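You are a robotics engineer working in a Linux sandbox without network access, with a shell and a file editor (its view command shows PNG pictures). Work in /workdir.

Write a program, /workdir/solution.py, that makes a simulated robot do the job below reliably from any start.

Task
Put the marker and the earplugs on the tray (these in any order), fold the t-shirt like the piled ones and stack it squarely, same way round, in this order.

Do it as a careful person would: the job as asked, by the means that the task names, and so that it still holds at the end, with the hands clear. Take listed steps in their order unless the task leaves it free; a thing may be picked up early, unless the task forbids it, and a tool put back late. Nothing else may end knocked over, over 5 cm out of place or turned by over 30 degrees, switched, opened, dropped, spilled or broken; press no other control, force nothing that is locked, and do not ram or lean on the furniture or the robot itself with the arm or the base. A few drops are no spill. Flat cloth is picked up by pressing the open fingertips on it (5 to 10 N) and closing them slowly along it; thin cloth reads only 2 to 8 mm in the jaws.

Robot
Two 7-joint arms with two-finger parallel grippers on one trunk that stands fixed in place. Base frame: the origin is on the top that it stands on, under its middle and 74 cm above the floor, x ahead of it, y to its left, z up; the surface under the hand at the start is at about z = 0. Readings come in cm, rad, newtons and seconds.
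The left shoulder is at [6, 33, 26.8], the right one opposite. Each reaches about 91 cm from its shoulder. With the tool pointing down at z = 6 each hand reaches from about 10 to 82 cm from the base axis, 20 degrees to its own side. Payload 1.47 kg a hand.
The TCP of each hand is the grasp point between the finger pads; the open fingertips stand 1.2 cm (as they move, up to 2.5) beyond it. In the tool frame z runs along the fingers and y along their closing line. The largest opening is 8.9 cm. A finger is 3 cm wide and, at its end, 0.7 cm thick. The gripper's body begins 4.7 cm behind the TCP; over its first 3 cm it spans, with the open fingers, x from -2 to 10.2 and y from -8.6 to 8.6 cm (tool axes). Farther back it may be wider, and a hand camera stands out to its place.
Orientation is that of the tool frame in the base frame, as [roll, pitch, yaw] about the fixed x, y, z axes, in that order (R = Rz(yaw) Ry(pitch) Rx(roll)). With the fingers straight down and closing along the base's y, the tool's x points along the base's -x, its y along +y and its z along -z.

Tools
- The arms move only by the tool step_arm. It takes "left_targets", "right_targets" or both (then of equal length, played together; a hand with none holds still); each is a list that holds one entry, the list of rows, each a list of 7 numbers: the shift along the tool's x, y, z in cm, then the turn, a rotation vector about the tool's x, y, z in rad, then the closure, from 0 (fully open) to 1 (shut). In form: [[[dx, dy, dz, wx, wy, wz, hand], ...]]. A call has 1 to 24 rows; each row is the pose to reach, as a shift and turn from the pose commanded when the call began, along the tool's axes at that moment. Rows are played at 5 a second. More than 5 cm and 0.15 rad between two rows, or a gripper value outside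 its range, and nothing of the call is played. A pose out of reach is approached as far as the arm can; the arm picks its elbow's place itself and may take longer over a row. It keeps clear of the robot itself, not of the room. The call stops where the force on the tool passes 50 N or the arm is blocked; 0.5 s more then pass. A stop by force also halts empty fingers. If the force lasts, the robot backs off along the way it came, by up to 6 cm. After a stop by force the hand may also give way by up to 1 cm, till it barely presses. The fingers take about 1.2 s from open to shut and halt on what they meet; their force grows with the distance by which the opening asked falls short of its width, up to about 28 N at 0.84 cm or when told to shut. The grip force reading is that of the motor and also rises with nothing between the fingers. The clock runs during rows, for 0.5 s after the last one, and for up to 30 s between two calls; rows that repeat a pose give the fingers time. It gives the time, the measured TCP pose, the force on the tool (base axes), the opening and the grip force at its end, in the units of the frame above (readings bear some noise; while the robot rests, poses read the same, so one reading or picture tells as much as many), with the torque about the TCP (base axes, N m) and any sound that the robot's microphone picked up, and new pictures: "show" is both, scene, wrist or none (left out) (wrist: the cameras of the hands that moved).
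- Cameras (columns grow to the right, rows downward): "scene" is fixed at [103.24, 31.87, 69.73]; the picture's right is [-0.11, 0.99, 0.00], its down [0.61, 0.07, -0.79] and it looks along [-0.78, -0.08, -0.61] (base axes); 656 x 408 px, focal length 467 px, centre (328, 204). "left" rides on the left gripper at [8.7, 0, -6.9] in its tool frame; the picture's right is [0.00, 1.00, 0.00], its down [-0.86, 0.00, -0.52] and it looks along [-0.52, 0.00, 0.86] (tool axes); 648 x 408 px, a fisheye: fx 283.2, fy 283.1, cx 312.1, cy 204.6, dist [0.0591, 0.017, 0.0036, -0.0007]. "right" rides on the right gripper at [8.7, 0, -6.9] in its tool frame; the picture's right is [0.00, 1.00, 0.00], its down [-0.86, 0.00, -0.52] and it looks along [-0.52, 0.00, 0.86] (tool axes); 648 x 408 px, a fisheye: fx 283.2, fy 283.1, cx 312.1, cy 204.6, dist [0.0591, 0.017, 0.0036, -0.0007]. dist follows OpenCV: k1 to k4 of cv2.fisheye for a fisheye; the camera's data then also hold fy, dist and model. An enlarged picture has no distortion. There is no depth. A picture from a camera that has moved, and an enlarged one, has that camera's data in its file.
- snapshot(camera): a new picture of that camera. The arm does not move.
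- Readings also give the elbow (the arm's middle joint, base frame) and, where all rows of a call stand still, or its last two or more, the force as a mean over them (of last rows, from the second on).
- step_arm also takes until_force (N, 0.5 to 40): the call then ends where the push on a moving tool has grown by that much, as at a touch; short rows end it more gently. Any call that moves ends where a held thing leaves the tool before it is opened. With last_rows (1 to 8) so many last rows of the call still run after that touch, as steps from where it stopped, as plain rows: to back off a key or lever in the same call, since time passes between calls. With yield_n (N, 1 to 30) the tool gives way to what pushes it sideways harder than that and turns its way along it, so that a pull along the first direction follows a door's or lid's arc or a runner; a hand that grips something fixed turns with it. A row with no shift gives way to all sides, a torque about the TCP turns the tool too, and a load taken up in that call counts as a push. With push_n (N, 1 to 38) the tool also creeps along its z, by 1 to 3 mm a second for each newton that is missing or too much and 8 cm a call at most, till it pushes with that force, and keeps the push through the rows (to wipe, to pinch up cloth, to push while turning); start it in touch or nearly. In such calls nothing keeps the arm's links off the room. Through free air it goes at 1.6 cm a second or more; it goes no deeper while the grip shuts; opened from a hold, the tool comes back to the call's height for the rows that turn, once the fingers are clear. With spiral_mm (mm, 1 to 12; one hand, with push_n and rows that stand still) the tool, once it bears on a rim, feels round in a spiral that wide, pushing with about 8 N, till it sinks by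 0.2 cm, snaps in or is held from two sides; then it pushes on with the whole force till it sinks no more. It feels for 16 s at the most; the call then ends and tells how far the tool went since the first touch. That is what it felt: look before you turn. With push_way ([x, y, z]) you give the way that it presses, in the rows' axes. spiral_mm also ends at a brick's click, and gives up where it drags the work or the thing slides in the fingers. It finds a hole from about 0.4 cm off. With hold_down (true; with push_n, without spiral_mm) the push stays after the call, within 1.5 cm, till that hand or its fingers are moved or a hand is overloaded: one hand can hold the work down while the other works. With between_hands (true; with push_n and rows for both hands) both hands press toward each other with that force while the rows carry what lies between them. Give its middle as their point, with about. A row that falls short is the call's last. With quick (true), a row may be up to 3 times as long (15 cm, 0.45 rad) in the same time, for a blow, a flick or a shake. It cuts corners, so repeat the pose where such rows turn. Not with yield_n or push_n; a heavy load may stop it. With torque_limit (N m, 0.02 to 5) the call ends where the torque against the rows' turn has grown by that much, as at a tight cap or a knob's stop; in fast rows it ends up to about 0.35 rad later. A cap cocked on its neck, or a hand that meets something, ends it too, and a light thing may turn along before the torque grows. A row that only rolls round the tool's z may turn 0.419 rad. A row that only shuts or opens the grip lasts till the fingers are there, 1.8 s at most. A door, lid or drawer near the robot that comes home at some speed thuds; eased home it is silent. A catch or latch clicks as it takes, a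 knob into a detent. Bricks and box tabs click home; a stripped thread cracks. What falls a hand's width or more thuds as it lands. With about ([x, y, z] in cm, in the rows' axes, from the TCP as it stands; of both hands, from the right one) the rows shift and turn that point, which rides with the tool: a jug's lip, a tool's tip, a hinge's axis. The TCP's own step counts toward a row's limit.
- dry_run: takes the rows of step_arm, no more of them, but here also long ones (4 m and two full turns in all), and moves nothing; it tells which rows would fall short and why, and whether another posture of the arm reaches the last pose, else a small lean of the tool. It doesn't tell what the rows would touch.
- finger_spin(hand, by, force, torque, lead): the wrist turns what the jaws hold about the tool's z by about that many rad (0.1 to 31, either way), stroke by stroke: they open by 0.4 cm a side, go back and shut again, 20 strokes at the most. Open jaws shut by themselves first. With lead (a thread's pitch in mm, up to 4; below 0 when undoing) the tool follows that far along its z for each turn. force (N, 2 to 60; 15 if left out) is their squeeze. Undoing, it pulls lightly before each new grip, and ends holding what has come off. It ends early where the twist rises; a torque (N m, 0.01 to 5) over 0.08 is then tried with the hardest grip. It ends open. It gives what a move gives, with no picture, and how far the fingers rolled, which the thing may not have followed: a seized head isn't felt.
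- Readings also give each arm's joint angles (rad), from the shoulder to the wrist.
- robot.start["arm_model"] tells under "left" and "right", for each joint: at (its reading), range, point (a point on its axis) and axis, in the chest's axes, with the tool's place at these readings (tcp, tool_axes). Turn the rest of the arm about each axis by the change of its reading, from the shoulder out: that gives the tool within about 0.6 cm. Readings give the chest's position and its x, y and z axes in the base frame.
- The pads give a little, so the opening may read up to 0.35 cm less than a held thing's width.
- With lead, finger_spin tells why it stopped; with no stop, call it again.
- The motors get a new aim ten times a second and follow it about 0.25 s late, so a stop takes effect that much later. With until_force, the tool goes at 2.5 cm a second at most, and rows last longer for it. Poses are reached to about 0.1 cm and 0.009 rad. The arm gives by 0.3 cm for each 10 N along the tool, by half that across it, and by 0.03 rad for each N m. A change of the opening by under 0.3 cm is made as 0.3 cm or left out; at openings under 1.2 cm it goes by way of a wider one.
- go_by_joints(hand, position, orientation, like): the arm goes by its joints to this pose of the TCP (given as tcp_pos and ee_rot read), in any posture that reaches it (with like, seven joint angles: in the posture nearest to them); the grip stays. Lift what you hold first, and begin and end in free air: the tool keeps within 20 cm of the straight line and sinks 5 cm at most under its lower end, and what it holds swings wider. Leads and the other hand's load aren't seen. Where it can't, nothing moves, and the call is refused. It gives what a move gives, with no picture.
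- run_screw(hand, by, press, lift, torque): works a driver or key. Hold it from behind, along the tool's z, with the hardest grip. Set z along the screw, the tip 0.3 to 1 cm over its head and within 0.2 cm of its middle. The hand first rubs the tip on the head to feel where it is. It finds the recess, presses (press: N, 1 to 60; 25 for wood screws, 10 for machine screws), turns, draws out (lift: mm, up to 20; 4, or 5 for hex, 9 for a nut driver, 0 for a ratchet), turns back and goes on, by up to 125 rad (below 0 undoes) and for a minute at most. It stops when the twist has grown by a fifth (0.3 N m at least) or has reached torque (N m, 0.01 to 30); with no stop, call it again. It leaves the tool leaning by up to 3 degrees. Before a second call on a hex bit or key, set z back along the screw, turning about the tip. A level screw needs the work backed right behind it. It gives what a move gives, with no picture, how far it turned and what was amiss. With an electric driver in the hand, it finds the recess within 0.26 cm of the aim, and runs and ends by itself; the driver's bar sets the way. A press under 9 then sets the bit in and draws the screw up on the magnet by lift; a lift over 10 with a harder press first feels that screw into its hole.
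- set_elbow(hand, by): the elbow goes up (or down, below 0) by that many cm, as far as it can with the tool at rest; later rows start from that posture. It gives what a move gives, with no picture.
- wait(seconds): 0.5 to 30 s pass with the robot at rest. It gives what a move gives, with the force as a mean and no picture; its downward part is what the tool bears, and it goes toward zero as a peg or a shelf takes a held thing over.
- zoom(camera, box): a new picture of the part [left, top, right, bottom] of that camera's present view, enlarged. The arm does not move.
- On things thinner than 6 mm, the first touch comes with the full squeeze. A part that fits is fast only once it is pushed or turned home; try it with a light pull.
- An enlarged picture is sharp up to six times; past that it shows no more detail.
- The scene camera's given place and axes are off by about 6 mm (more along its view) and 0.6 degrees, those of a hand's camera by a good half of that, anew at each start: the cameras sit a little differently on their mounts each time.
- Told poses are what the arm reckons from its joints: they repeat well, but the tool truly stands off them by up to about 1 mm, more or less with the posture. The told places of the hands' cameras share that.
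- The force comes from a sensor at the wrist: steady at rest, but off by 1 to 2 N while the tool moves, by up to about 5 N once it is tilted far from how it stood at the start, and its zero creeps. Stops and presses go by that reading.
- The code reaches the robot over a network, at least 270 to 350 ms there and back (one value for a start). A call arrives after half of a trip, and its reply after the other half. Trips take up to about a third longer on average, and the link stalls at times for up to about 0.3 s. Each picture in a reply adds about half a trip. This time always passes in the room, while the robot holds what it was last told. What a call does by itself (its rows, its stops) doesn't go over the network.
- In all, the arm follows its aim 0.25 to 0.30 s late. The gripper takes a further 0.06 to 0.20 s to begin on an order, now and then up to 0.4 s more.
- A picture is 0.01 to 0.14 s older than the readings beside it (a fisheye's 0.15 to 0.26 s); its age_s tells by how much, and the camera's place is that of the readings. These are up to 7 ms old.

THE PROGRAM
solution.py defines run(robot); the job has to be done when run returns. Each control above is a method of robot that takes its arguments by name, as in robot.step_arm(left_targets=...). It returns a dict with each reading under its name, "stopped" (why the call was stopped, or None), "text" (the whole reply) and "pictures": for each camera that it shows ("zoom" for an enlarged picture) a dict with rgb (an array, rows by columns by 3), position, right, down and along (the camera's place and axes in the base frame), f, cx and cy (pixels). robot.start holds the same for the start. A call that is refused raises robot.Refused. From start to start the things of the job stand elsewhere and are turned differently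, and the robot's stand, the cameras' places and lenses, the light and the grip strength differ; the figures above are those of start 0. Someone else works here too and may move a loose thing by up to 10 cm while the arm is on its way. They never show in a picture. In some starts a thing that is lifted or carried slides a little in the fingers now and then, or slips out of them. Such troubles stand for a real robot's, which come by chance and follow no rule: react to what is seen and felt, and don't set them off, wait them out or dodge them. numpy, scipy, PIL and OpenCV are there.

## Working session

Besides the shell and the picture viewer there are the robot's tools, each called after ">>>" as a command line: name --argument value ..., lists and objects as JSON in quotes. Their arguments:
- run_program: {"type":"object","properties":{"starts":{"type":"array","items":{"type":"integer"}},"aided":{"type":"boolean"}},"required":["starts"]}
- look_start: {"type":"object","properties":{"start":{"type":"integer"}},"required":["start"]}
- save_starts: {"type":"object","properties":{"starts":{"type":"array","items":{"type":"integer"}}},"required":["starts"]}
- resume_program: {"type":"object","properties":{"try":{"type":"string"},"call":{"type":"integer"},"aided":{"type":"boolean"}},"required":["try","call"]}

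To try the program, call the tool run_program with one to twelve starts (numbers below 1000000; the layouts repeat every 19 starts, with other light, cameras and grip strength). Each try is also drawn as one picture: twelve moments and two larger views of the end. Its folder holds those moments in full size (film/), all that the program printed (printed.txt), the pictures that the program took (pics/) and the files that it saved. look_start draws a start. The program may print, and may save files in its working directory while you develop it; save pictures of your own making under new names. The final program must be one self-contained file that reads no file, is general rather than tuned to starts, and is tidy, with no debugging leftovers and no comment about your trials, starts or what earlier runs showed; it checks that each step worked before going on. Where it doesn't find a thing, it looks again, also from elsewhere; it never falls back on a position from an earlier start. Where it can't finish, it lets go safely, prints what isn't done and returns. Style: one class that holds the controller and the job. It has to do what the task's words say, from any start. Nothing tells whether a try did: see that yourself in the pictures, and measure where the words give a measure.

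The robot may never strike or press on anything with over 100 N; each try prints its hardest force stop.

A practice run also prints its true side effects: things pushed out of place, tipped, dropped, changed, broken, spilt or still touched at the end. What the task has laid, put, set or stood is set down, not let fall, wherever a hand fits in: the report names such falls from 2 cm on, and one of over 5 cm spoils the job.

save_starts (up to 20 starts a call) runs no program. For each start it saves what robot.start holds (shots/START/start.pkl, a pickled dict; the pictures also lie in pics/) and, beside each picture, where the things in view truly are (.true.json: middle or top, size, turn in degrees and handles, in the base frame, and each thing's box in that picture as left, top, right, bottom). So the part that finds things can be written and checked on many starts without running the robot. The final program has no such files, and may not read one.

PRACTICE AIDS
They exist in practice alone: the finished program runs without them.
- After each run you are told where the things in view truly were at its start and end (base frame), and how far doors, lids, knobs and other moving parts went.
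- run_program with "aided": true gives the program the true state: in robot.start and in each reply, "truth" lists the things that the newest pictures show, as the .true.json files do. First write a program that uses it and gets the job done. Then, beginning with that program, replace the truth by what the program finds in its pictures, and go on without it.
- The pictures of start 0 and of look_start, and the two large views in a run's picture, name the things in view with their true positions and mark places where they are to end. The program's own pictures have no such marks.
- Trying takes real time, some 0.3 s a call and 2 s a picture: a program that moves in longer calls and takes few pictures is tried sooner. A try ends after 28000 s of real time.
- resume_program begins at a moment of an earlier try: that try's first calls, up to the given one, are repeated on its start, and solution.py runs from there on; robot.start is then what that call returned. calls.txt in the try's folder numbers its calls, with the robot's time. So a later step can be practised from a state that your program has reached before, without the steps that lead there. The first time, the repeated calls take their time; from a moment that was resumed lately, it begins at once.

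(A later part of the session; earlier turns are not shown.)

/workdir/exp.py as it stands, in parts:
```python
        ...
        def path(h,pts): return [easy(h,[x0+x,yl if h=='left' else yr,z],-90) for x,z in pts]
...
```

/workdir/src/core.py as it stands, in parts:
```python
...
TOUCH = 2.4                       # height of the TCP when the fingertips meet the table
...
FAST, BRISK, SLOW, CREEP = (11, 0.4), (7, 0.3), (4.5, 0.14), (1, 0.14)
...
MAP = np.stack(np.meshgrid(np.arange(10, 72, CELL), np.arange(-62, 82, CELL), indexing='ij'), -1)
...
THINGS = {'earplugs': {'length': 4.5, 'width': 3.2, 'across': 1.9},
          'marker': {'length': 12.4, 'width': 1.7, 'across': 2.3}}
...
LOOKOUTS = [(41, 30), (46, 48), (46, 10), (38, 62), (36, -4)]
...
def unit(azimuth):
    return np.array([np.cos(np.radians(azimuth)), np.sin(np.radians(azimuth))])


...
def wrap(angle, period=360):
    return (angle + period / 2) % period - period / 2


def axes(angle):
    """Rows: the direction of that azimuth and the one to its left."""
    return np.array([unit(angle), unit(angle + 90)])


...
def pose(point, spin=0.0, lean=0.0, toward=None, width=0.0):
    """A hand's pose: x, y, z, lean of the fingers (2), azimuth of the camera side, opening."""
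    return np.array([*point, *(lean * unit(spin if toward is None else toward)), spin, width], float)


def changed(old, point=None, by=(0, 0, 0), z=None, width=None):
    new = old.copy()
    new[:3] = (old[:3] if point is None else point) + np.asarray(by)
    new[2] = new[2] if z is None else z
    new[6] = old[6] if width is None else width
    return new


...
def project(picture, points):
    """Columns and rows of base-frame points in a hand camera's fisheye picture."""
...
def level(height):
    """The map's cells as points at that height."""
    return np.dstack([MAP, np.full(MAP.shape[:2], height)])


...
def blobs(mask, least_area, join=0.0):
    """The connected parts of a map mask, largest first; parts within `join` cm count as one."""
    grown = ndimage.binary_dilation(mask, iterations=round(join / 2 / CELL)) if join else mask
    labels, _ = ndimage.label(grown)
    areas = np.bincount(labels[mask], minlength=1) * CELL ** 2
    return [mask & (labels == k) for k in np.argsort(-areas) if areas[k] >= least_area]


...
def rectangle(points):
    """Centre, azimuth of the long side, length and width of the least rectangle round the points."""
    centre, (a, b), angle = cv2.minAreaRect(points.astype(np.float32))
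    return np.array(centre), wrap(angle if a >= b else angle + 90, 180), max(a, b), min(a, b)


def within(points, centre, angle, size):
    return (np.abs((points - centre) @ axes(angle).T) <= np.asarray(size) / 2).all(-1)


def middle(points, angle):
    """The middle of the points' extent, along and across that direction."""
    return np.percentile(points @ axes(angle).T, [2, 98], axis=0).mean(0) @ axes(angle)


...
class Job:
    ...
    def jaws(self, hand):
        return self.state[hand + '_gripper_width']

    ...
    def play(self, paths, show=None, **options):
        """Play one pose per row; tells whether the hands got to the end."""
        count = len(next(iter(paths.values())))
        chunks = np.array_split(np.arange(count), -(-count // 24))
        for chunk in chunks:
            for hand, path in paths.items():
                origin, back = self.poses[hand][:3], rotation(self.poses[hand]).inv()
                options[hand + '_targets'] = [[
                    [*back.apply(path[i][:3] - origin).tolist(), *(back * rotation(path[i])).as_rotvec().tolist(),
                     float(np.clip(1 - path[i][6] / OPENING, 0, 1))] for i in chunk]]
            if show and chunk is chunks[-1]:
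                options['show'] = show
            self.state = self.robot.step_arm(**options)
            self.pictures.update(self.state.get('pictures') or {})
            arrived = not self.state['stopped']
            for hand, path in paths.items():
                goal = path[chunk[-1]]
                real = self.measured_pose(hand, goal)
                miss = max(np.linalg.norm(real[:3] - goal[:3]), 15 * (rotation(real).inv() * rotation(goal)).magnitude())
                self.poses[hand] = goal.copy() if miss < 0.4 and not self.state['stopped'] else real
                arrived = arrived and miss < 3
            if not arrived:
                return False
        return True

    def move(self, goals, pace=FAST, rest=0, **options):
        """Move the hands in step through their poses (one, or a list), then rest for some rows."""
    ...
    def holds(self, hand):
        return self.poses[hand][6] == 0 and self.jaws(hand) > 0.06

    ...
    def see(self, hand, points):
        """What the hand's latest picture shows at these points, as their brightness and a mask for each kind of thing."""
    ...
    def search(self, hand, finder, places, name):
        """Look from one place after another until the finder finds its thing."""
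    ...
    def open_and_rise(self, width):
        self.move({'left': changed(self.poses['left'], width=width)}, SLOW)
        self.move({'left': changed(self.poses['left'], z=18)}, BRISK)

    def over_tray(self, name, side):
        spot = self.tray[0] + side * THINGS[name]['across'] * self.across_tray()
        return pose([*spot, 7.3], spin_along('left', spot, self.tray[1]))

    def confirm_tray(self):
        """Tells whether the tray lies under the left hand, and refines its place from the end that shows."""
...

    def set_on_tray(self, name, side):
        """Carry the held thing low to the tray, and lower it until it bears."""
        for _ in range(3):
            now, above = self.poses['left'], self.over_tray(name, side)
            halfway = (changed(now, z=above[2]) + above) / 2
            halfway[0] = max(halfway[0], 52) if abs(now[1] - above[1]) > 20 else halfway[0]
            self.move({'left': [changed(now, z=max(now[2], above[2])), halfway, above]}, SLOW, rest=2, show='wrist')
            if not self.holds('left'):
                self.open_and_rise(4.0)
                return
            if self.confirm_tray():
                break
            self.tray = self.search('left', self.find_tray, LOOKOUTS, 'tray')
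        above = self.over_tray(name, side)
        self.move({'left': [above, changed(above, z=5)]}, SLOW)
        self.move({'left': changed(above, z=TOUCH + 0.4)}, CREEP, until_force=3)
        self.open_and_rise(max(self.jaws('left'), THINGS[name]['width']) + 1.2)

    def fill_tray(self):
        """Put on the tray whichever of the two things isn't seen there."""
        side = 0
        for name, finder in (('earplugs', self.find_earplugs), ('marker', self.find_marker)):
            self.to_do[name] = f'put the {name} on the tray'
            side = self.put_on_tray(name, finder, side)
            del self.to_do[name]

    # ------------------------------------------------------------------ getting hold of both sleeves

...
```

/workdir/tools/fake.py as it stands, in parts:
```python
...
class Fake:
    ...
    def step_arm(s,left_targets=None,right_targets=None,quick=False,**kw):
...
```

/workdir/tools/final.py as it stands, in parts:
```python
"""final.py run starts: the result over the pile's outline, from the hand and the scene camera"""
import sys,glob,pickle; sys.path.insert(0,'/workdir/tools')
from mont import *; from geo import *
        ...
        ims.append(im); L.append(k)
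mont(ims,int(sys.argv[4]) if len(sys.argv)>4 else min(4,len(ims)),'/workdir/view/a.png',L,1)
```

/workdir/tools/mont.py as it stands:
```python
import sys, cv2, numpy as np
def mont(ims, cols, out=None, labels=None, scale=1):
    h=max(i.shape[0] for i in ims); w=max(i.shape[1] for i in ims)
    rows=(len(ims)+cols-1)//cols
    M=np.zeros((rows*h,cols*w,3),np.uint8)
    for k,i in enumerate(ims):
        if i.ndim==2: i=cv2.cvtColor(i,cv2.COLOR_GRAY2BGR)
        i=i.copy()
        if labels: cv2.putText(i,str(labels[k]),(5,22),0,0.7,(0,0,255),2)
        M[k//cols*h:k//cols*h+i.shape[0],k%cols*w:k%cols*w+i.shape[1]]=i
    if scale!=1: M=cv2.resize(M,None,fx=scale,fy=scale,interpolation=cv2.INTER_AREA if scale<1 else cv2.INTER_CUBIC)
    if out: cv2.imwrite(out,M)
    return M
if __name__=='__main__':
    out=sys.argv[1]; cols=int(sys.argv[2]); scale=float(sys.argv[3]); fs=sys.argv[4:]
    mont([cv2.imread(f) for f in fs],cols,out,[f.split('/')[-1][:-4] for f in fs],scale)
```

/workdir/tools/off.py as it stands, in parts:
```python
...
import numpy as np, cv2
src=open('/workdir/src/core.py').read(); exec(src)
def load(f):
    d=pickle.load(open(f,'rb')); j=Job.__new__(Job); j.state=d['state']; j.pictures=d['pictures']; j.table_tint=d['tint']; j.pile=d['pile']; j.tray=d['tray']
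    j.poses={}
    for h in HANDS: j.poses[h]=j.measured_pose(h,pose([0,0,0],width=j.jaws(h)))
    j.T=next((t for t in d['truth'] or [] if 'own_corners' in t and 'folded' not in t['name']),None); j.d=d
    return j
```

```bash
cd /workdir && python3 - <<'EOF'
s=open('src/core.py').read()
old='''            self.state = self.robot.step_arm(**options)
'''
new='''            try:
                self.state = self.robot.step_arm(**options)
            except self.robot.Refused as refusal:
                raise RuntimeError(f'a move was refused ({refusal})') from refusal
'''
assert s.count(old)==1; s=s.replace(old,new)
old=s[s.index("    def set_on_tray(self, name, side):"):s.index("    def fill_tray(self):")]
new='''    def set_on_tray(self, name, side):
        """Carry the held thing low to the tray and set it down; if the tray is gone, put it back."""
        origin = changed(self.poses['left'], z=7.3)
        for _ in range(3):
            now, above = self.poses['left'], self.over_tray(name, side)
            halfway = (changed(now, z=above[2]) + above) / 2
            halfway[0] = max(halfway[0], 52) if abs(now[1] - above[1]) > 20 else halfway[0]
            self.move({'left': [changed(now, z=max(now[2], above[2])), halfway, above]}, SLOW, rest=2, show='wrist')
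            if not self.holds('left'):
                self.open_and_rise(4.0)
                return
            if self.confirm_tray():
                break
            try:
                self.tray = self.search('left', self.find_tray, LOOKOUTS, 'tray')
            except RuntimeError:
                self.set_down(name, origin)
                raise
        self.set_down(name, self.over_tray(name, side))

    def set_down(self, name, above):
        """Lower the held thing from that pose until it bears, and let it go."""
        self.move({'left': [above, changed(above, z=5)]}, SLOW)
        self.move({'left': changed(above, z=TOUCH + 0.4)}, CREEP, until_force=3)
        self.open_and_rise(max(self.jaws('left'), THINGS[name]['width']) + 1.2)

'''
s=s.replace(old,new)
open('src/core.py','w').write(s)
EOF
diff src/core_020.py src/core.py; cp src/core.py src/core_023.py; cp src/core.py solution.py; python3 -m py_compile solution.py && python3 -m pyflakes solution.py 2>/dev/null; awk 'length>125' solution.py | wc -l; grep -n -i -E "start [0-9]|trial|run 0|debug|open\(" solution.py
cat > tools/plain.py <<'EOF'
"""plain.py run k:x,y,yaw ... : the last right-hand picture of a plain run over the true pile outline, with edges"""
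import sys,glob,json; sys.path.insert(0,'/workdir/tools')
from mont import mont
import numpy as np, cv2
exec(open('/workdir/src/core.py').read())
def pic(f):
    d=json.load(open(f[:-4]+'.json')); d={k:(np.array(v) if isinstance(v,list) else v) for k,v in d.items()}
    d['rgb']=cv2.imread(f)[:,:,::-1].copy(); return d
ims=[];L=[]
for arg in sys.argv[2:]:
    k,p=arg.split(':'); x,y,yaw=map(float,p.split(',')); c=np.array([x,y]); a=yaw-90
    fs=sorted(glob.glob(f'/workdir/runs/{sys.argv[1]}_start{k}/pics/*_right.png'))
    j=Job.__new__(Job); j.table_tint={}; j.poses={'right':pose([0,0,0],width=4.0)}
    j.pictures={'right':pic(fs[1])}; m0=j.see('right',level(4.0))
    def edges(m):
        s=blobs(ndimage.binary_fill_holes(m['cloth']|m['print'])&within(MAP,c,a,(54,44)),300)[0]
        al,ac=((MAP[s]-c)@axes(a).T).T
        far=[round(float(ac[abs(al-x)<.5].min()),1) for x in (-12,-6,0,6,12,15)]; near=[round(float(ac[abs(al-x)<.5].max()),1) for x in (-12,0,15)]
        fold=[round(float(al[abs(ac-y)<.5].max()),1) for y in (-11,0,11)]; top=[round(float(al[abs(ac-y)<.5].min()),1) for y in (-11,0,11)]
        W=MAP[blobs(m['print']&s,20,2)[0]]; pm=(middle(W,a)-c)@axes(a).T
        return f"far {far} (min {ac.min():.1f}) near {near} (max {ac.max():.1f}) fold {fold} (max {al.max():.1f}) top {top} (min {al.min():.1f}) print {pm.round(1)} turn {wrap(rectangle(W)[1]-a-90,180):.1f}"
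    j.pictures={'right':pic(fs[-1])}
    try: print(k,edges(j.see('right',level(4.8))))
    except Exception as e: print(k,'??',e)
    s=9; V,U=np.meshgrid(np.arange(-24,24,1/s),np.arange(-21,21,1/s),indexing='ij')
    P=np.dstack([c+V[...,None]*unit(a)+U[...,None]*unit(a+90),np.full(V.shape,5.0)])
    u,v=project(j.pictures['right'],P)
    im=cv2.convertScaleAbs(cv2.remap(np.ascontiguousarray(j.pictures['right']['rgb'][:,:,::-1]),u,v,cv2.INTER_CUBIC),alpha=1.35)
    cv2.rectangle(im,(int((21-14.3)*s),int((24-18.6)*s)),(int((21+14.3)*s),int((24+18.6)*s)),(0,0,255),1)
    ims.append(im); L.append(k)
mont(ims,min(4,len(ims)),'/workdir/view/a.png',L,1)
EOF
python3 tools/plain.py 020 26:42.1,-27.8,92
```

```text
300c300,303
<             self.state = self.robot.step_arm(**options)
---
>             try:
>                 self.state = self.robot.step_arm(**options)
>             except self.robot.Refused as refusal:
>                 raise RuntimeError(f'a move was refused ({refusal})') from refusal
375a379,383
>         """Pinch there with one hand, or as near to it as keeps the fingers off the pile's edge."""
>         centre, angle = self.pile
>         along, across = (point - centre) @ axes(angle).T
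>         if abs(along) < PILE_SIZE[0] / 2 + 3.5 and abs(across - PILE_SIZE[1] / 2) < 3.5:
>             point = centre + np.array([along, PILE_SIZE[1] / 2 + 3.5]) @ axes(angle)
560c568,569
<         """Carry the held thing low to the tray, and lower it until it bears."""
---
>         """Carry the held thing low to the tray and set it down; if the tray is gone, put it back."""
>         origin = changed(self.poses['left'], z=7.3)
571,572c580,588
<             self.tray = self.search('left', self.find_tray, LOOKOUTS, 'tray')
<         above = self.over_tray(name, side)
---
>             try:
>                 self.tray = self.search('left', self.find_tray, LOOKOUTS, 'tray')
>             except RuntimeError:
>                 self.set_down(name, origin)
>                 raise
>         self.set_down(name, self.over_tray(name, side))
> 
>     def set_down(self, name, above):
>         """Lower the held thing from that pose until it bears, and let it go."""
831,833c847,854
<         self.carry(stops[0], SLOW, rest=12)
<         for part in (stops[1:4], stops[4:]):
<             self.carry({hand: [stop[hand] for stop in part] for hand in HANDS}, SLOW)
---
>         try:
>             self.carry(stops[0], SLOW, rest=12)
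>             for part in (stops[1:4], stops[4:]):
>                 self.carry({hand: [stop[hand] for stop in part] for hand in HANDS}, SLOW)
>         except RuntimeError:
>             # Over the pile the arms lie too close together for one of them to leave alone.
>             self.move({hand: [stops[0][hand], lift[hand][-1]] for hand in HANDS}, SLOW)
>             raise
859a881,884
>         if holding == ['right']:
>             self.move({'left': pose([*LOOKOUTS[1], 41], 0, 10, width=4.0)})
>         if holding == ['left'] and self.poses['right'][1] > PARKED[1]:
>             self.move({'right': pose(PARKED, 0, 10, width=4.0)})
864c889
<                 high = [52, self.lane + (side if len(holding) == 2 else -0.7 * side), 66]
---
>                 high = [52, self.lane + side if len(holding) == 2 else min(self.lane - 0.7 * side, 14), 66]
4
724:    def lay_open(self):
905:                self.lay_open()
26 far [-15.6, -16.8, -17.4, -17.6, -17.2, -16.7] (min -17.7) near [11.8, 10.8, 9.3] (max 11.8) fold [17.3, 18.5, 1.7] (max 18.9) top [-15.7, -15.3, -14.5] (min -15.8) print [ 1.4 -2.1] turn -8.1
```

>>> run_program --starts '[114,115,116,117,118,119,120,121,122,123,124,125]'

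```text
start 114: the program ran to its end; ended at 1724 s after 621 calls; force stops 0; side effects: none; picture: runs/023_start114/film.png
truly, at the start (base frame, cm): marker middle [50.3, -1.1, 0.8], turned 120.0 degrees; tray middle [48.5, 55.9, 1.4], turned -141.0 degrees; earplugs middle [51.5, 22.8, 1.0], turned -93.0 degrees; blue t-shirt middle [28.9, 18.5, 4.1], its own corners (two of the hem, then the upper outer ends) [[19.4, 17.2, 0.9], [29.7, 20.7, 0.1], [20.3, 7.8, 0.8], [21.3, 24.9, 0.1]], the middle of its top edge [39.5, 15.0, 0.4], 12% lying open; washing basket middle [16.8, 56.8, 4.5], turned 167.0 degrees; folded work shirt middle [40.1, -26.9, 2.9], turned 97.0 degrees; folded work shirt middle [38.7, -28.2, 0.9], turned 95.0 degrees
truly, at the end (base frame, cm): marker middle [47.0, 58.3, 1.2], turned -141.0 degrees; tray middle [48.4, 56.1, 1.4], turned -141.0 degrees; earplugs middle [49.6, 54.3, 1.4], turned 39.0 degrees; blue t-shirt middle [49.1, 9.3, 2.8], its own corners (two of the hem, then the upper outer ends) [[44.1, 18.2, 3.4], [45.6, 13.9, 5.1], [61.2, 2.3, 0.1], [40.1, 10.9, 0.1]], the middle of its top edge [51.7, 5.6, 1.5], 21% lying open; folded work shirt middle [40.1, -26.9, 2.9], turned 97.0 degrees; folded work shirt middle [38.7, -28.2, 0.9], turned 95.0 degrees; washing basket middle [16.8, 56.8, 4.5], turned 167.0 degrees
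The attempt at the t-shirt ends, as the print does not show on the doubled shirt.
The attempt at the t-shirt ends, as the sleeves could not be taken.
Stopped, as no attempt at the t-shirt worked. Not done: fold and stack the t-shirt.

start 115: the program ran to its end; ended at 225 s after 90 calls; force stops 0; side effects: none; picture: runs/023_start115/film.png
truly, at the start (base frame, cm): marker middle [49.2, 2.7, 0.8], turned 92.0 degrees; tray middle [43.0, 60.0, 1.4], turned -160.0 degrees; earplugs middle [48.4, 28.4, 1.0], turned 168.0 degrees; blue t-shirt middle [30.1, 15.5, 4.1], its own corners (two of the hem, then the upper outer ends) [[39.6, 16.8, 0.9], [29.3, 13.3, 0.1], [38.7, 26.2, 0.8], [37.7, 9.0, 0.1]], the middle of its top edge [19.5, 19.0, 0.4], 12% lying open; washing basket middle [11.5, 59.3, 4.5], turned 178.0 degrees
truly, at the end (base frame, cm): marker middle [42.8, 61.4, 1.2], turned -160.0 degrees; tray middle [43.2, 59.4, 1.4], turned -160.0 degrees; earplugs middle [44.1, 57.2, 1.4], turned -159.0 degrees; blue t-shirt middle [37.1, -29.0, 5.2], its own corners (two of the hem, then the upper outer ends) [[20.7, -31.7, 4.1], [23.0, -23.9, 4.4], [31.8, -34.6, 4.9], [34.0, -24.0, 4.0]], the middle of its top edge [20.4, -26.3, 4.1], 27% lying open

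start 116: the program ran to its end; ended at 224 s after 90 calls; force stops 0; side effects: none; picture: runs/023_start116/film.png
truly, at the start (base frame, cm): marker middle [48.6, 2.9, 0.8], turned -93.0 degrees; tray middle [47.8, 55.6, 1.4], turned 130.0 degrees; earplugs middle [53.2, 25.8, 1.0], turned -56.0 degrees; blue t-shirt middle [28.9, 18.5, 4.1], its own corners (two of the hem, then the upper outer ends) [[19.4, 17.2, 0.9], [29.7, 20.7, 0.1], [20.3, 7.8, 0.8], [21.3, 24.9, 0.1]], the middle of its top edge [39.5, 15.0, 0.4], 12% lying open; washing basket middle [15.2, 56.9, 4.5], turned 163.0 degrees
truly, at the end (base frame, cm): marker middle [49.4, 56.7, 1.2], turned -51.0 degrees; tray middle [47.4, 55.2, 1.4], turned 130.0 degrees; earplugs middle [45.5, 53.9, 1.4], turned -52.0 degrees; blue t-shirt middle [42.4, -33.5, 5.3], its own corners (two of the hem, then the upper outer ends) [[33.4, -31.5, 4.1], [30.7, -30.0, 5.1], [33.8, -37.8, 5.0], [39.8, -28.6, 4.0]], the middle of its top edge [23.3, -29.7, 4.1], 29% lying open; folded work shirt middle [39.4, -31.5, 2.9], turned 81.0 degrees

start 117: the program ran to its end; ended at 245 s after 92 calls; force stops 0; side effects: none; picture: runs/023_start117/film.png
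truly, at the start (base frame, cm): marker middle [48.2, -4.8, 0.8], turned -2.0 degrees; tray middle [51.0, 50.3, 1.4], turned -126.0 degrees; earplugs middle [48.7, 25.5, 1.0], turned -4.0 degrees; blue t-shirt middle [30.1, 10.5, 4.1], its own corners (two of the hem, then the upper outer ends) [[39.6, 11.8, 0.9], [29.3, 8.3, 0.1], [38.7, 21.2, 0.8], [37.7, 4.0, 0.1]], the middle of its top edge [19.5, 14.0, 0.4], 12% lying open; washing basket middle [20.1, 57.1, 4.5], turned -174.0 degrees
truly, at the end (base frame, cm): marker middle [49.6, 51.4, 1.2], turned 54.0 degrees; tray middle [51.4, 50.1, 1.4], turned -126.0 degrees; earplugs middle [53.5, 49.0, 1.4], turned 53.0 degrees; blue t-shirt middle [37.8, -34.9, 5.2], its own corners (two of the hem, then the upper outer ends) [[23.6, -34.9, 4.2], [26.3, -28.7, 4.7], [30.8, -39.4, 5.9], [35.6, -29.8, 4.0]], the middle of its top edge [20.2, -30.4, 4.1], 28% lying open

start 118: the program ran to its end; ended at 833 s after 303 calls; force stops 0; side effects: none; picture: runs/023_start118/film.png
truly, at the start (base frame, cm): marker middle [52.1, -8.9, 0.8], turned 145.0 degrees; tray middle [49.1, 47.2, 1.4], turned -38.0 degrees; earplugs middle [52.3, 28.0, 1.0], turned 173.0 degrees; blue t-shirt middle [28.9, 18.5, 4.1], its own corners (two of the hem, then the upper outer ends) [[19.4, 17.2, 0.9], [29.7, 20.7, 0.1], [20.3, 7.8, 0.8], [21.3, 24.9, 0.1]], the middle of its top edge [39.5, 15.0, 0.4], 12% lying open; washing basket middle [16.3, 56.8, 4.5], turned -179.0 degrees
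truly, at the end (base frame, cm): marker middle [50.2, 48.4, 1.2], turned 143.0 degrees; tray middle [49.1, 47.0, 1.4], turned -38.0 degrees; earplugs middle [47.3, 45.0, 1.4], turned 143.0 degrees; blue t-shirt middle [40.3, -33.3, 5.2], its own corners (two of the hem, then the upper outer ends) [[26.4, -32.2, 4.1], [27.0, -26.2, 4.1], [36.1, -37.1, 5.9], [36.0, -28.2, 4.0]], the middle of its top edge [22.6, -31.8, 4.1], 28% lying open; folded work shirt middle [38.1, -33.1, 2.9], turned 84.0 degrees

start 119: the program ran to its end; ended at 370 s after 144 calls; force stops 0; side effects: none; picture: runs/023_start119/film.png
truly, at the start (base frame, cm): marker middle [47.2, -1.8, 0.8], turned 177.0 degrees; tray middle [45.5, 64.7, 1.4], turned 68.0 degrees; earplugs middle [48.5, 29.2, 1.0], turned -18.0 degrees; blue t-shirt middle [30.1, 15.5, 4.1], its own corners (two of the hem, then the upper outer ends) [[39.6, 16.8, 0.9], [29.3, 13.3, 0.1], [38.7, 26.2, 0.8], [37.7, 9.0, 0.1]], the middle of its top edge [19.5, 19.0, 0.4], 12% lying open; washing basket middle [11.7, 59.9, 4.5], turned -167.0 degrees; folded work shirt middle [39.6, -28.2, 2.9], turned 99.0 degrees
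truly, at the end (base frame, cm): marker middle [44.0, 65.4, 1.2], turned -112.0 degrees; tray middle [45.9, 64.5, 1.4], turned 68.0 degrees; earplugs middle [48.0, 63.8, 1.4], turned 67.0 degrees; blue t-shirt middle [43.2, -28.7, 5.3], its own corners (two of the hem, then the upper outer ends) [[33.6, -28.9, 4.1], [29.9, -27.4, 4.2], [37.7, -33.4, 5.5], [39.5, -24.7, 4.5]], the middle of its top edge [24.0, -31.5, 4.1], 29% lying open; folded work shirt middle [39.6, -28.2, 2.9], turned 99.0 degrees

start 120: the program ran to its end; ended at 231 s after 94 calls; force stops 0; side effects: none; picture: runs/023_start120/film.png
truly, at the start (base frame, cm): marker middle [54.1, 1.5, 0.8], turned -35.0 degrees; tray middle [46.7, 66.3, 1.4], turned 146.0 degrees; earplugs middle [51.5, 33.7, 1.0], turned -142.0 degrees; blue t-shirt middle [30.1, 20.5, 4.1], its own corners (two of the hem, then the upper outer ends) [[39.6, 21.8, 0.9], [29.3, 18.3, 0.1], [38.7, 31.2, 0.8], [37.7, 14.0, 0.1]], the middle of its top edge [19.5, 24.0, 0.4], 12% lying open; folded work shirt middle [37.2, -23.9, 2.9], turned 106.0 degrees; folded work shirt middle [36.1, -24.8, 0.9], turned 103.0 degrees; washing basket middle [11.6, 67.7, 4.5], turned -177.0 degrees
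truly, at the end (base frame, cm): marker middle [48.0, 67.6, 1.2], turned -35.0 degrees; tray middle [46.4, 65.9, 1.4], turned 145.0 degrees; earplugs middle [45.2, 63.8, 1.4], turned 145.0 degrees; blue t-shirt middle [39.5, -24.2, 5.2], its own corners (two of the hem, then the upper outer ends) [[26.8, -29.8, 4.7], [24.6, -25.2, 4.8], [36.0, -32.1, 5.4], [36.3, -21.2, 4.0]], the middle of its top edge [22.1, -28.8, 4.1], 28% lying open; folded work shirt middle [37.2, -23.9, 2.9], turned 106.0 degrees

start 121: the program ran to its end; ended at 231 s after 90 calls; force stops 0; side effects: none; picture: runs/023_start121/film.png
truly, at the start (base frame, cm): marker middle [50.3, 0.9, 0.8], turned 176.0 degrees; tray middle [51.4, 63.2, 1.4], turned 102.0 degrees; earplugs middle [57.6, 21.5, 1.0], turned 142.0 degrees; blue t-shirt middle [30.1, 15.5, 4.1], its own corners (two of the hem, then the upper outer ends) [[39.6, 16.8, 0.9], [29.3, 13.3, 0.1], [38.7, 26.2, 0.8], [37.7, 9.1, 0.1]], the middle of its top edge [19.5, 19.0, 0.4], 12% lying open; washing basket middle [21.0, 58.7, 4.5], turned 163.0 degrees
truly, at the end (base frame, cm): marker middle [53.2, 63.7, 1.2], turned -78.0 degrees; tray middle [50.9, 63.1, 1.4], turned 102.0 degrees; earplugs middle [48.6, 62.7, 1.4], turned -78.0 degrees; blue t-shirt middle [43.8, -28.6, 5.1], its own corners (two of the hem, then the upper outer ends) [[27.9, -33.1, 4.1], [28.8, -26.0, 4.8], [39.4, -33.4, 5.9], [40.9, -24.6, 4.0]], the middle of its top edge [26.3, -28.0, 4.2], 27% lying open; folded work shirt middle [42.1, -27.8, 2.9], turned 92.0 degrees

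start 122: the program ran to its end; ended at 228 s after 92 calls; force stops 0; side effects: none; picture: runs/023_start122/film.png
truly, at the start (base frame, cm): marker middle [46.9, 2.0, 0.8], turned 143.0 degrees; tray middle [42.6, 56.2, 1.4], turned -2.0 degrees; earplugs middle [52.9, 24.1, 1.0], turned 34.0 degrees; blue t-shirt middle [28.9, 18.5, 4.1], its own corners (two of the hem, then the upper outer ends) [[19.4, 17.2, 0.9], [29.7, 20.7, 0.1], [20.3, 7.8, 0.8], [21.3, 24.9, 0.1]], the middle of its top edge [39.5, 15.0, 0.4], 12% lying open; washing basket middle [13.6, 58.7, 4.5], turned 167.0 degrees
truly, at the end (base frame, cm): marker middle [42.9, 57.4, 1.2], turned 178.0 degrees; tray middle [42.6, 55.4, 1.4], turned -2.0 degrees; earplugs middle [42.5, 52.9, 1.4], turned -2.0 degrees; blue t-shirt middle [38.4, -30.2, 5.1], its own corners (two of the hem, then the upper outer ends) [[24.2, -35.1, 4.1], [24.9, -28.7, 4.7], [32.2, -36.4, 5.3], [32.7, -24.2, 4.0]], the middle of its top edge [20.4, -33.0, 4.1], 28% lying open; folded work shirt middle [36.9, -29.5, 2.9], turned 99.0 degrees

start 123: the program ran to its end; ended at 242 s after 100 calls; force stops 0; side effects: none; picture: runs/023_start123/film.png
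truly, at the start (base frame, cm): marker middle [47.9, 1.6, 0.8], turned 47.0 degrees; tray middle [45.1, 62.5, 1.4], turned 179.0 degrees; earplugs middle [57.1, 29.7, 1.0], turned 163.0 degrees; blue t-shirt middle [28.9, 18.5, 4.1], its own corners (two of the hem, then the upper outer ends) [[19.4, 17.2, 0.9], [29.7, 20.7, 0.1], [20.3, 7.8, 0.8], [21.3, 24.9, 0.1]], the middle of its top edge [39.5, 15.0, 0.4], 12% lying open; washing basket middle [15.8, 57.2, 4.5], turned -176.0 degrees
truly, at the end (base frame, cm): marker middle [45.3, 64.8, 1.2], turned -2.0 degrees; tray middle [45.1, 62.2, 1.4], turned 178.0 degrees; earplugs middle [45.0, 60.1, 1.4], turned 179.0 degrees; blue t-shirt middle [41.5, -32.6, 5.3], its own corners (two of the hem, then the upper outer ends) [[27.3, -34.1, 4.5], [26.7, -27.6, 4.4], [35.5, -37.5, 5.3], [37.7, -26.8, 4.0]], the middle of its top edge [24.0, -33.4, 4.1], 27% lying open; folded work shirt middle [39.7, -32.4, 2.9], turned 92.0 degrees

start 124: the program ran to its end; ended at 238 s after 92 calls; force stops 0; side effects: none; picture: runs/023_start124/film.png
truly, at the start (base frame, cm): marker middle [49.5, 2.2, 0.8], turned -140.0 degrees; tray middle [48.0, 51.0, 1.4], turned -55.0 degrees; earplugs middle [48.8, 31.3, 1.0], turned 72.0 degrees; blue t-shirt middle [30.1, 15.5, 4.1], its own corners (two of the hem, then the upper outer ends) [[39.6, 16.8, 0.9], [29.3, 13.3, 0.1], [38.7, 26.2, 0.8], [37.7, 9.0, 0.1]], the middle of its top edge [19.5, 19.0, 0.4], 12% lying open; folded work shirt middle [41.5, -28.8, 2.9], turned 90.0 degrees; washing basket middle [18.0, 59.8, 4.5], turned -178.0 degrees; folded work shirt middle [39.8, -29.1, 0.9], turned 87.0 degrees
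truly, at the end (base frame, cm): marker middle [50.0, 52.2, 1.2], turned 124.0 degrees; tray middle [48.0, 51.0, 1.4], turned -55.0 degrees; earplugs middle [46.2, 49.5, 1.4], turned -55.0 degrees; blue t-shirt middle [43.1, -29.3, 5.3], its own corners (two of the hem, then the upper outer ends) [[27.2, -32.4, 4.2], [28.4, -26.0, 4.3], [38.5, -36.1, 5.1], [38.8, -25.2, 4.0]], the middle of its top edge [26.6, -28.2, 4.1], 26% lying open; folded work shirt middle [41.5, -28.8, 2.9], turned 90.0 degrees

start 125: the program ran to its end; ended at 232 s after 100 calls; force stops 0; side effects: none; picture: runs/023_start125/film.png
truly, at the start (base frame, cm): marker middle [47.6, -0.8, 0.8], turned 36.0 degrees; tray middle [43.2, 54.8, 1.4], turned -34.0 degrees; earplugs middle [57.1, 21.8, 1.0], turned 97.0 degrees; blue t-shirt middle [28.9, 18.5, 4.1], its own corners (two of the hem, then the upper outer ends) [[19.4, 17.2, 0.9], [29.7, 20.7, 0.1], [20.3, 7.8, 0.8], [21.3, 24.9, 0.1]], the middle of its top edge [39.5, 15.0, 0.4], 12% lying open; washing basket middle [14.9, 58.1, 4.5], turned 176.0 degrees; folded work shirt middle [37.4, -27.1, 2.9], turned 98.0 degrees
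truly, at the end (base frame, cm): marker middle [44.6, 56.6, 1.2], turned -34.0 degrees; tray middle [43.0, 54.6, 1.4], turned -34.0 degrees; earplugs middle [41.6, 52.6, 1.4], turned 145.0 degrees; blue t-shirt middle [39.5, -27.6, 5.1], its own corners (two of the hem, then the upper outer ends) [[27.7, -30.5, 4.1], [25.2, -23.8, 5.0], [33.7, -33.9, 5.6], [35.8, -23.0, 4.0]], the middle of its top edge [21.2, -29.5, 4.1], 28% lying open
```

```bash
cd /workdir && python3 tools/plain.py 023 115:36.2,-27.9,85 116:39.4,-31.5,81 117:36.1,-34.1,76 118:38.1,-33.1,84 119:39.6,-28.2,99 120:37.2,-23.9,106 121:42.1,-27.8,92 122:36.9,-29.5,99 123:39.7,-32.4,92 124:41.5,-28.8,90 125:37.4,-27.1,98; grep -h "folded" shots/1/pics/000_*.true.json | head -3; python3 - <<'EOF'
import json,glob
for k in (1,3):
    for f in glob.glob(f'/workdir/shots/{k}/pics/000_*.true.json'):
        for t in json.load(open(f))['things']:
            if 'folded' in t['name']: print(k,f[-20:],t['centre'],t['yaw'])
EOF
for k in 114 115 116 117 118 119 120 121 122 123 124 125; do echo "$k: $(cat runs/023_start$k/printed.txt | tr '\n' '|')"; done
```

```text
115 far [-14.0, -14.7, -14.8, -14.9, -14.3, -13.5] (min -14.9) near [13.5, 13.4, 13.3] (max 13.6) fold [17.1, 17.3, 17.5] (max 17.5) top [-12.3, -13.3, -14.2] (min -14.4) print [1.1 0.2] turn -3.9
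116 far [-15.0, -15.4, -15.5, -15.4, -14.9, -14.4] (min -15.5) near [13.0, 12.9, 12.7] (max 13.0) fold [20.7, 19.3, 19.0] (max 20.7) top [-13.5, -15.0, -14.7] (min -16.1) print [ 2.3 -0.1] turn 1.2
117 far [-4.6, -14.3, -14.3, -14.2, -13.8, -13.4] (min -14.5) near [13.7, 13.4, 13.5] (max 13.8) fold [17.9, 17.7, 17.8] (max 18.0) top [-10.0, -12.8, -16.0] (min -16.0) print [0.4 0.6] turn -0.9
118 far [-13.6, -13.9, -13.8, -13.8, -13.2, -13.1] (min -13.9) near [14.6, 15.0, 14.8] (max 15.3) fold [18.9, 18.2, 18.4] (max 19.2) top [-13.1, -14.0, -14.3] (min -15.0) print [1.7 0.4] turn -1.1
119 far [-13.5, -14.3, -14.7, -14.7, -14.4, -14.3] (min -14.7) near [14.5, 14.1, 13.5] (max 14.6) fold [18.8, 17.4, 16.9] (max 18.8) top [-16.8, -16.4, -14.7] (min -17.7) print [0.7 0.4] turn -0.1
120 far [-14.3, -14.7, -14.8, -14.6, -14.0, -13.7] (min -14.8) near [12.8, 13.1, 13.0] (max 13.3) fold [18.8, 18.0, 17.6] (max 18.8) top [-15.9, -15.3, -12.1] (min -17.3) print [1.4 0.2] turn -0.9
121 far [-14.8, -15.0, -15.2, -15.2, -14.6, -14.1] (min -15.3) near [12.8, 13.0, 12.9] (max 13.2) fold [17.5, 17.7, 18.3] (max 18.3) top [-15.9, -15.3, -14.9] (min -16.4) print [2.4 0.5] turn -1.3
122 far [-14.2, -14.5, -14.5, -14.4, -14.2, -13.8] (min -14.6) near [13.5, 13.1, 13.1] (max 13.6) fold [18.0, 17.8, 18.0] (max 18.2) top [-15.7, -13.7, -12.0] (min -16.7) print [ 1.1 -0.6] turn -1.9
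123 far [-13.4, -13.4, -13.4, -13.2, -13.0, -13.1] (min -13.5) near [14.6, 14.2, 13.7] (max 14.7) fold [17.3, 18.1, 18.5] (max 18.8) top [-15.3, -15.1, -15.1] (min -16.0) print [2.4 0.5] turn -0.5
124 far [-13.4, -14.0, -14.4, -14.4, -13.6, -13.6] (min -14.4) near [13.2, 13.2, 13.0] (max 13.4) fold [16.9, 17.3, 17.1] (max 17.5) top [-15.9, -14.9, -14.9] (min -15.9) print [1.9 0.4] turn -1.7
125 far [-13.4, -14.1, -14.6, -14.7, -14.3, -13.9] (min -14.7) near [13.9, 13.2, 12.7] (max 13.9) fold [18.5, 17.9, 17.9] (max 18.5) top [-16.3, -14.2, -12.7] (min -16.7) print [1.  0.2] turn -1.1
{"time_s": 0.0, "things": [{"name": "marker", "centre": [49.2, 2.7, 0.8], "size": [12.4, 2.0, 1.7], "yaw": 92.0, "tilt": 34, "foot_top_z": [-0.5, 2.0], "box": [80, 193, 136, 207]}, {"name": "tray", "centre": [43.0, 60.0, 1.4], "size": [17.0, 11.0, 2.8], "yaw": -160.0, "tilt": 0, "foot_top_z": [0.0, 2.8], "box": [396, 100, 480, 224]}, {"name": "earplugs", "centre": [48.4, 28.4, 1.0], "size": [4.5, 3.2, 2.0], "yaw": 168.0, "tilt": 0, "foot_top_z": [0.0, 2.0], "box": [226, 181, 250, 212]}, {"name": "blue t-shirt", "centre": [30.1, 15.5, 4.1], "corners": [[40.2, 9.1, 0.8], [37.7, 28.4, 0.9], [19.8, 22.6, 0.9], [23.6, 7.0, 5.8]], "top_z": 13.1, "own_corners": [[39.6, 16.8, 0.9], [29.3, 13.3, 0.1], [38.7, 26.2, 0.8], [37.7, 9.0, 0.1]], "lies_open": 0.12, "neck": [19.5, 19.0, 0.4], "box": [34, -25, 245, 166]}, {"name": "washing basket", "centre": [11.5, 59.3, 4.5], "size": [30.0, 23.0, 9.0], "yaw": 178.0, "tilt": 0, "foot_top_z": [0.0, 9.0], "box": [351, -151, 652, 103]}, {"name": "folded work shirt", "centre": [35.9, -28.2, 2.9], "size": [28.6, 37.2, 2.0], "yaw": 85.0, "tilt": 0, "foot_top_z": [2.0, 3.9], "box": [-44, 22, 67, 230]}]}
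{"time_s": 0.0, "things": [{"name": "marker", "centre": [49.2, 2.7, 0.8], "size": [12.4, 2.0, 1.7], "yaw": 92.0, "tilt": 34, "foot_top_z": [-0.5, 2.0], "box": [260, 169, 342, 186]}, {"name": "tray", "centre": [43.0, 60.0, 1.4], "size": [17.0, 11.0, 2.8], "yaw": -160.0, "tilt": 0, "foot_top_z": [0.0, 2.8], "box": [564, 95, 636, 203]}, {"name": "earplugs", "centre": [48.4, 28.4, 1.0], "size": [4.5, 3.2, 2.0], "yaw": 168.0, "tilt": 0, "foot_top_z": [0.0, 2.0], "box": [445, 159, 475, 191]}, {"name": "blue t-shirt", "centre": [30.1, 15.5, 4.1], "corners": [[40.2, 9.1, 0.8], [37.7, 28.4, 0.9], [19.8, 22.6, 0.9], [23.6, 7.0, 5.8]], "top_z": 13.1, "own_corners": [[39.6, 16.8, 0.9], [29.3, 13.3, 0.1], [38.7, 26.2, 0.8], [37.7, 9.0, 0.1]], "lies_open": 0.12, "neck": [19.5, 19.0, 0.4], "box": [317, -64, 501, 132]}, {"name": "washing basket", "centre": [11.5, 59.3, 4.5], "size": [30.0, 23.0, 9.0], "yaw": 178.0, "tilt": 0, "foot_top_z": [0.0, 9.0], "box": [523, -113, 657, 84]}, {"name": "folded work shirt", "centre": [35.9, -28.2, 2.9], "size": [28.6, 37.2, 2.0], "yaw": 85.0, "tilt": 0, "foot_top_z": [2.0, 3.9], "box": [-11, -51, 213, 217]}]}
{"time_s": 0.0, "things": [{"name": "marker", "centre": [49.2, 2.7, 0.8], "size": [12.4, 2.0, 1.7], "yaw": 92.0, "tilt": 34, "foot_top_z": [-0.5, 2.0], "box": [224, 333, 290, 365]}, {"name": "tray", "centre": [43.0, 60.0, 1.4], "size": [17.0, 11.0, 2.8], "yaw": -160.0, "tilt": 0, "foot_top_z": [0.0, 2.8], "box": [447, 213, 535, 281]}, {"name": "earplugs", "centre": [48.4, 28.4, 1.0], "size": [4.5, 3.2, 2.0], "yaw": 168.0, "tilt": 0, "foot_top_z": [0.0, 2.0], "box": [368, 292, 388, 316]}, {"name": "blue t-shirt", "centre": [30.1, 15.5, 4.1], "corners": [[40.2, 9.1, 0.8], [37.7, 28.4, 0.9], [19.8, 22.6, 0.9], [23.6, 7.0, 5.8]], "top_z": 13.1, "own_corners":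 [[39.6, 16.8, 0.9], [29.3, 13.3, 0.1], [38.7, 26.2, 0.8], [37.7, 9.0, 0.1]], "lies_open": 0.12, "neck": [19.5, 19.0, 0.4], "box": [246, 196, 358, 301]}, {"name": "washing basket", "centre": [11.5, 59.3, 4.5], "size": [30.0, 23.0, 9.0], "yaw": 178.0, "tilt": 0, "foot_top_z": [0.0, 9.0], "box": [364, 115, 488, 213]}, {"name": "folded work shirt", "centre": [35.9, -28.2, 2.9], "size": [28.6, 37.2, 2.0], "yaw": 85.0, "tilt": 0, "foot_top_z": [2.0, 3.9], "box": [0, 258, 157, 408]}]}
1 /000_scene.true.json [35.9, -28.2, 2.9] 85.0
1 /000_right.true.json [35.9, -28.2, 2.9] 85.0
1 s/000_left.true.json [35.9, -28.2, 2.9] 85.0
114: The attempt at the t-shirt ends, as the print does not show on the doubled shirt.|The attempt at the t-shirt ends, as the sleeves could not be taken.|Stopped, as no attempt at the t-shirt worked. Not done: fold and stack the t-shirt.|
115: 
116: 
117: 
118: 
119: 
120: 
121: 
122: 
123: 
124: 
125: 
```

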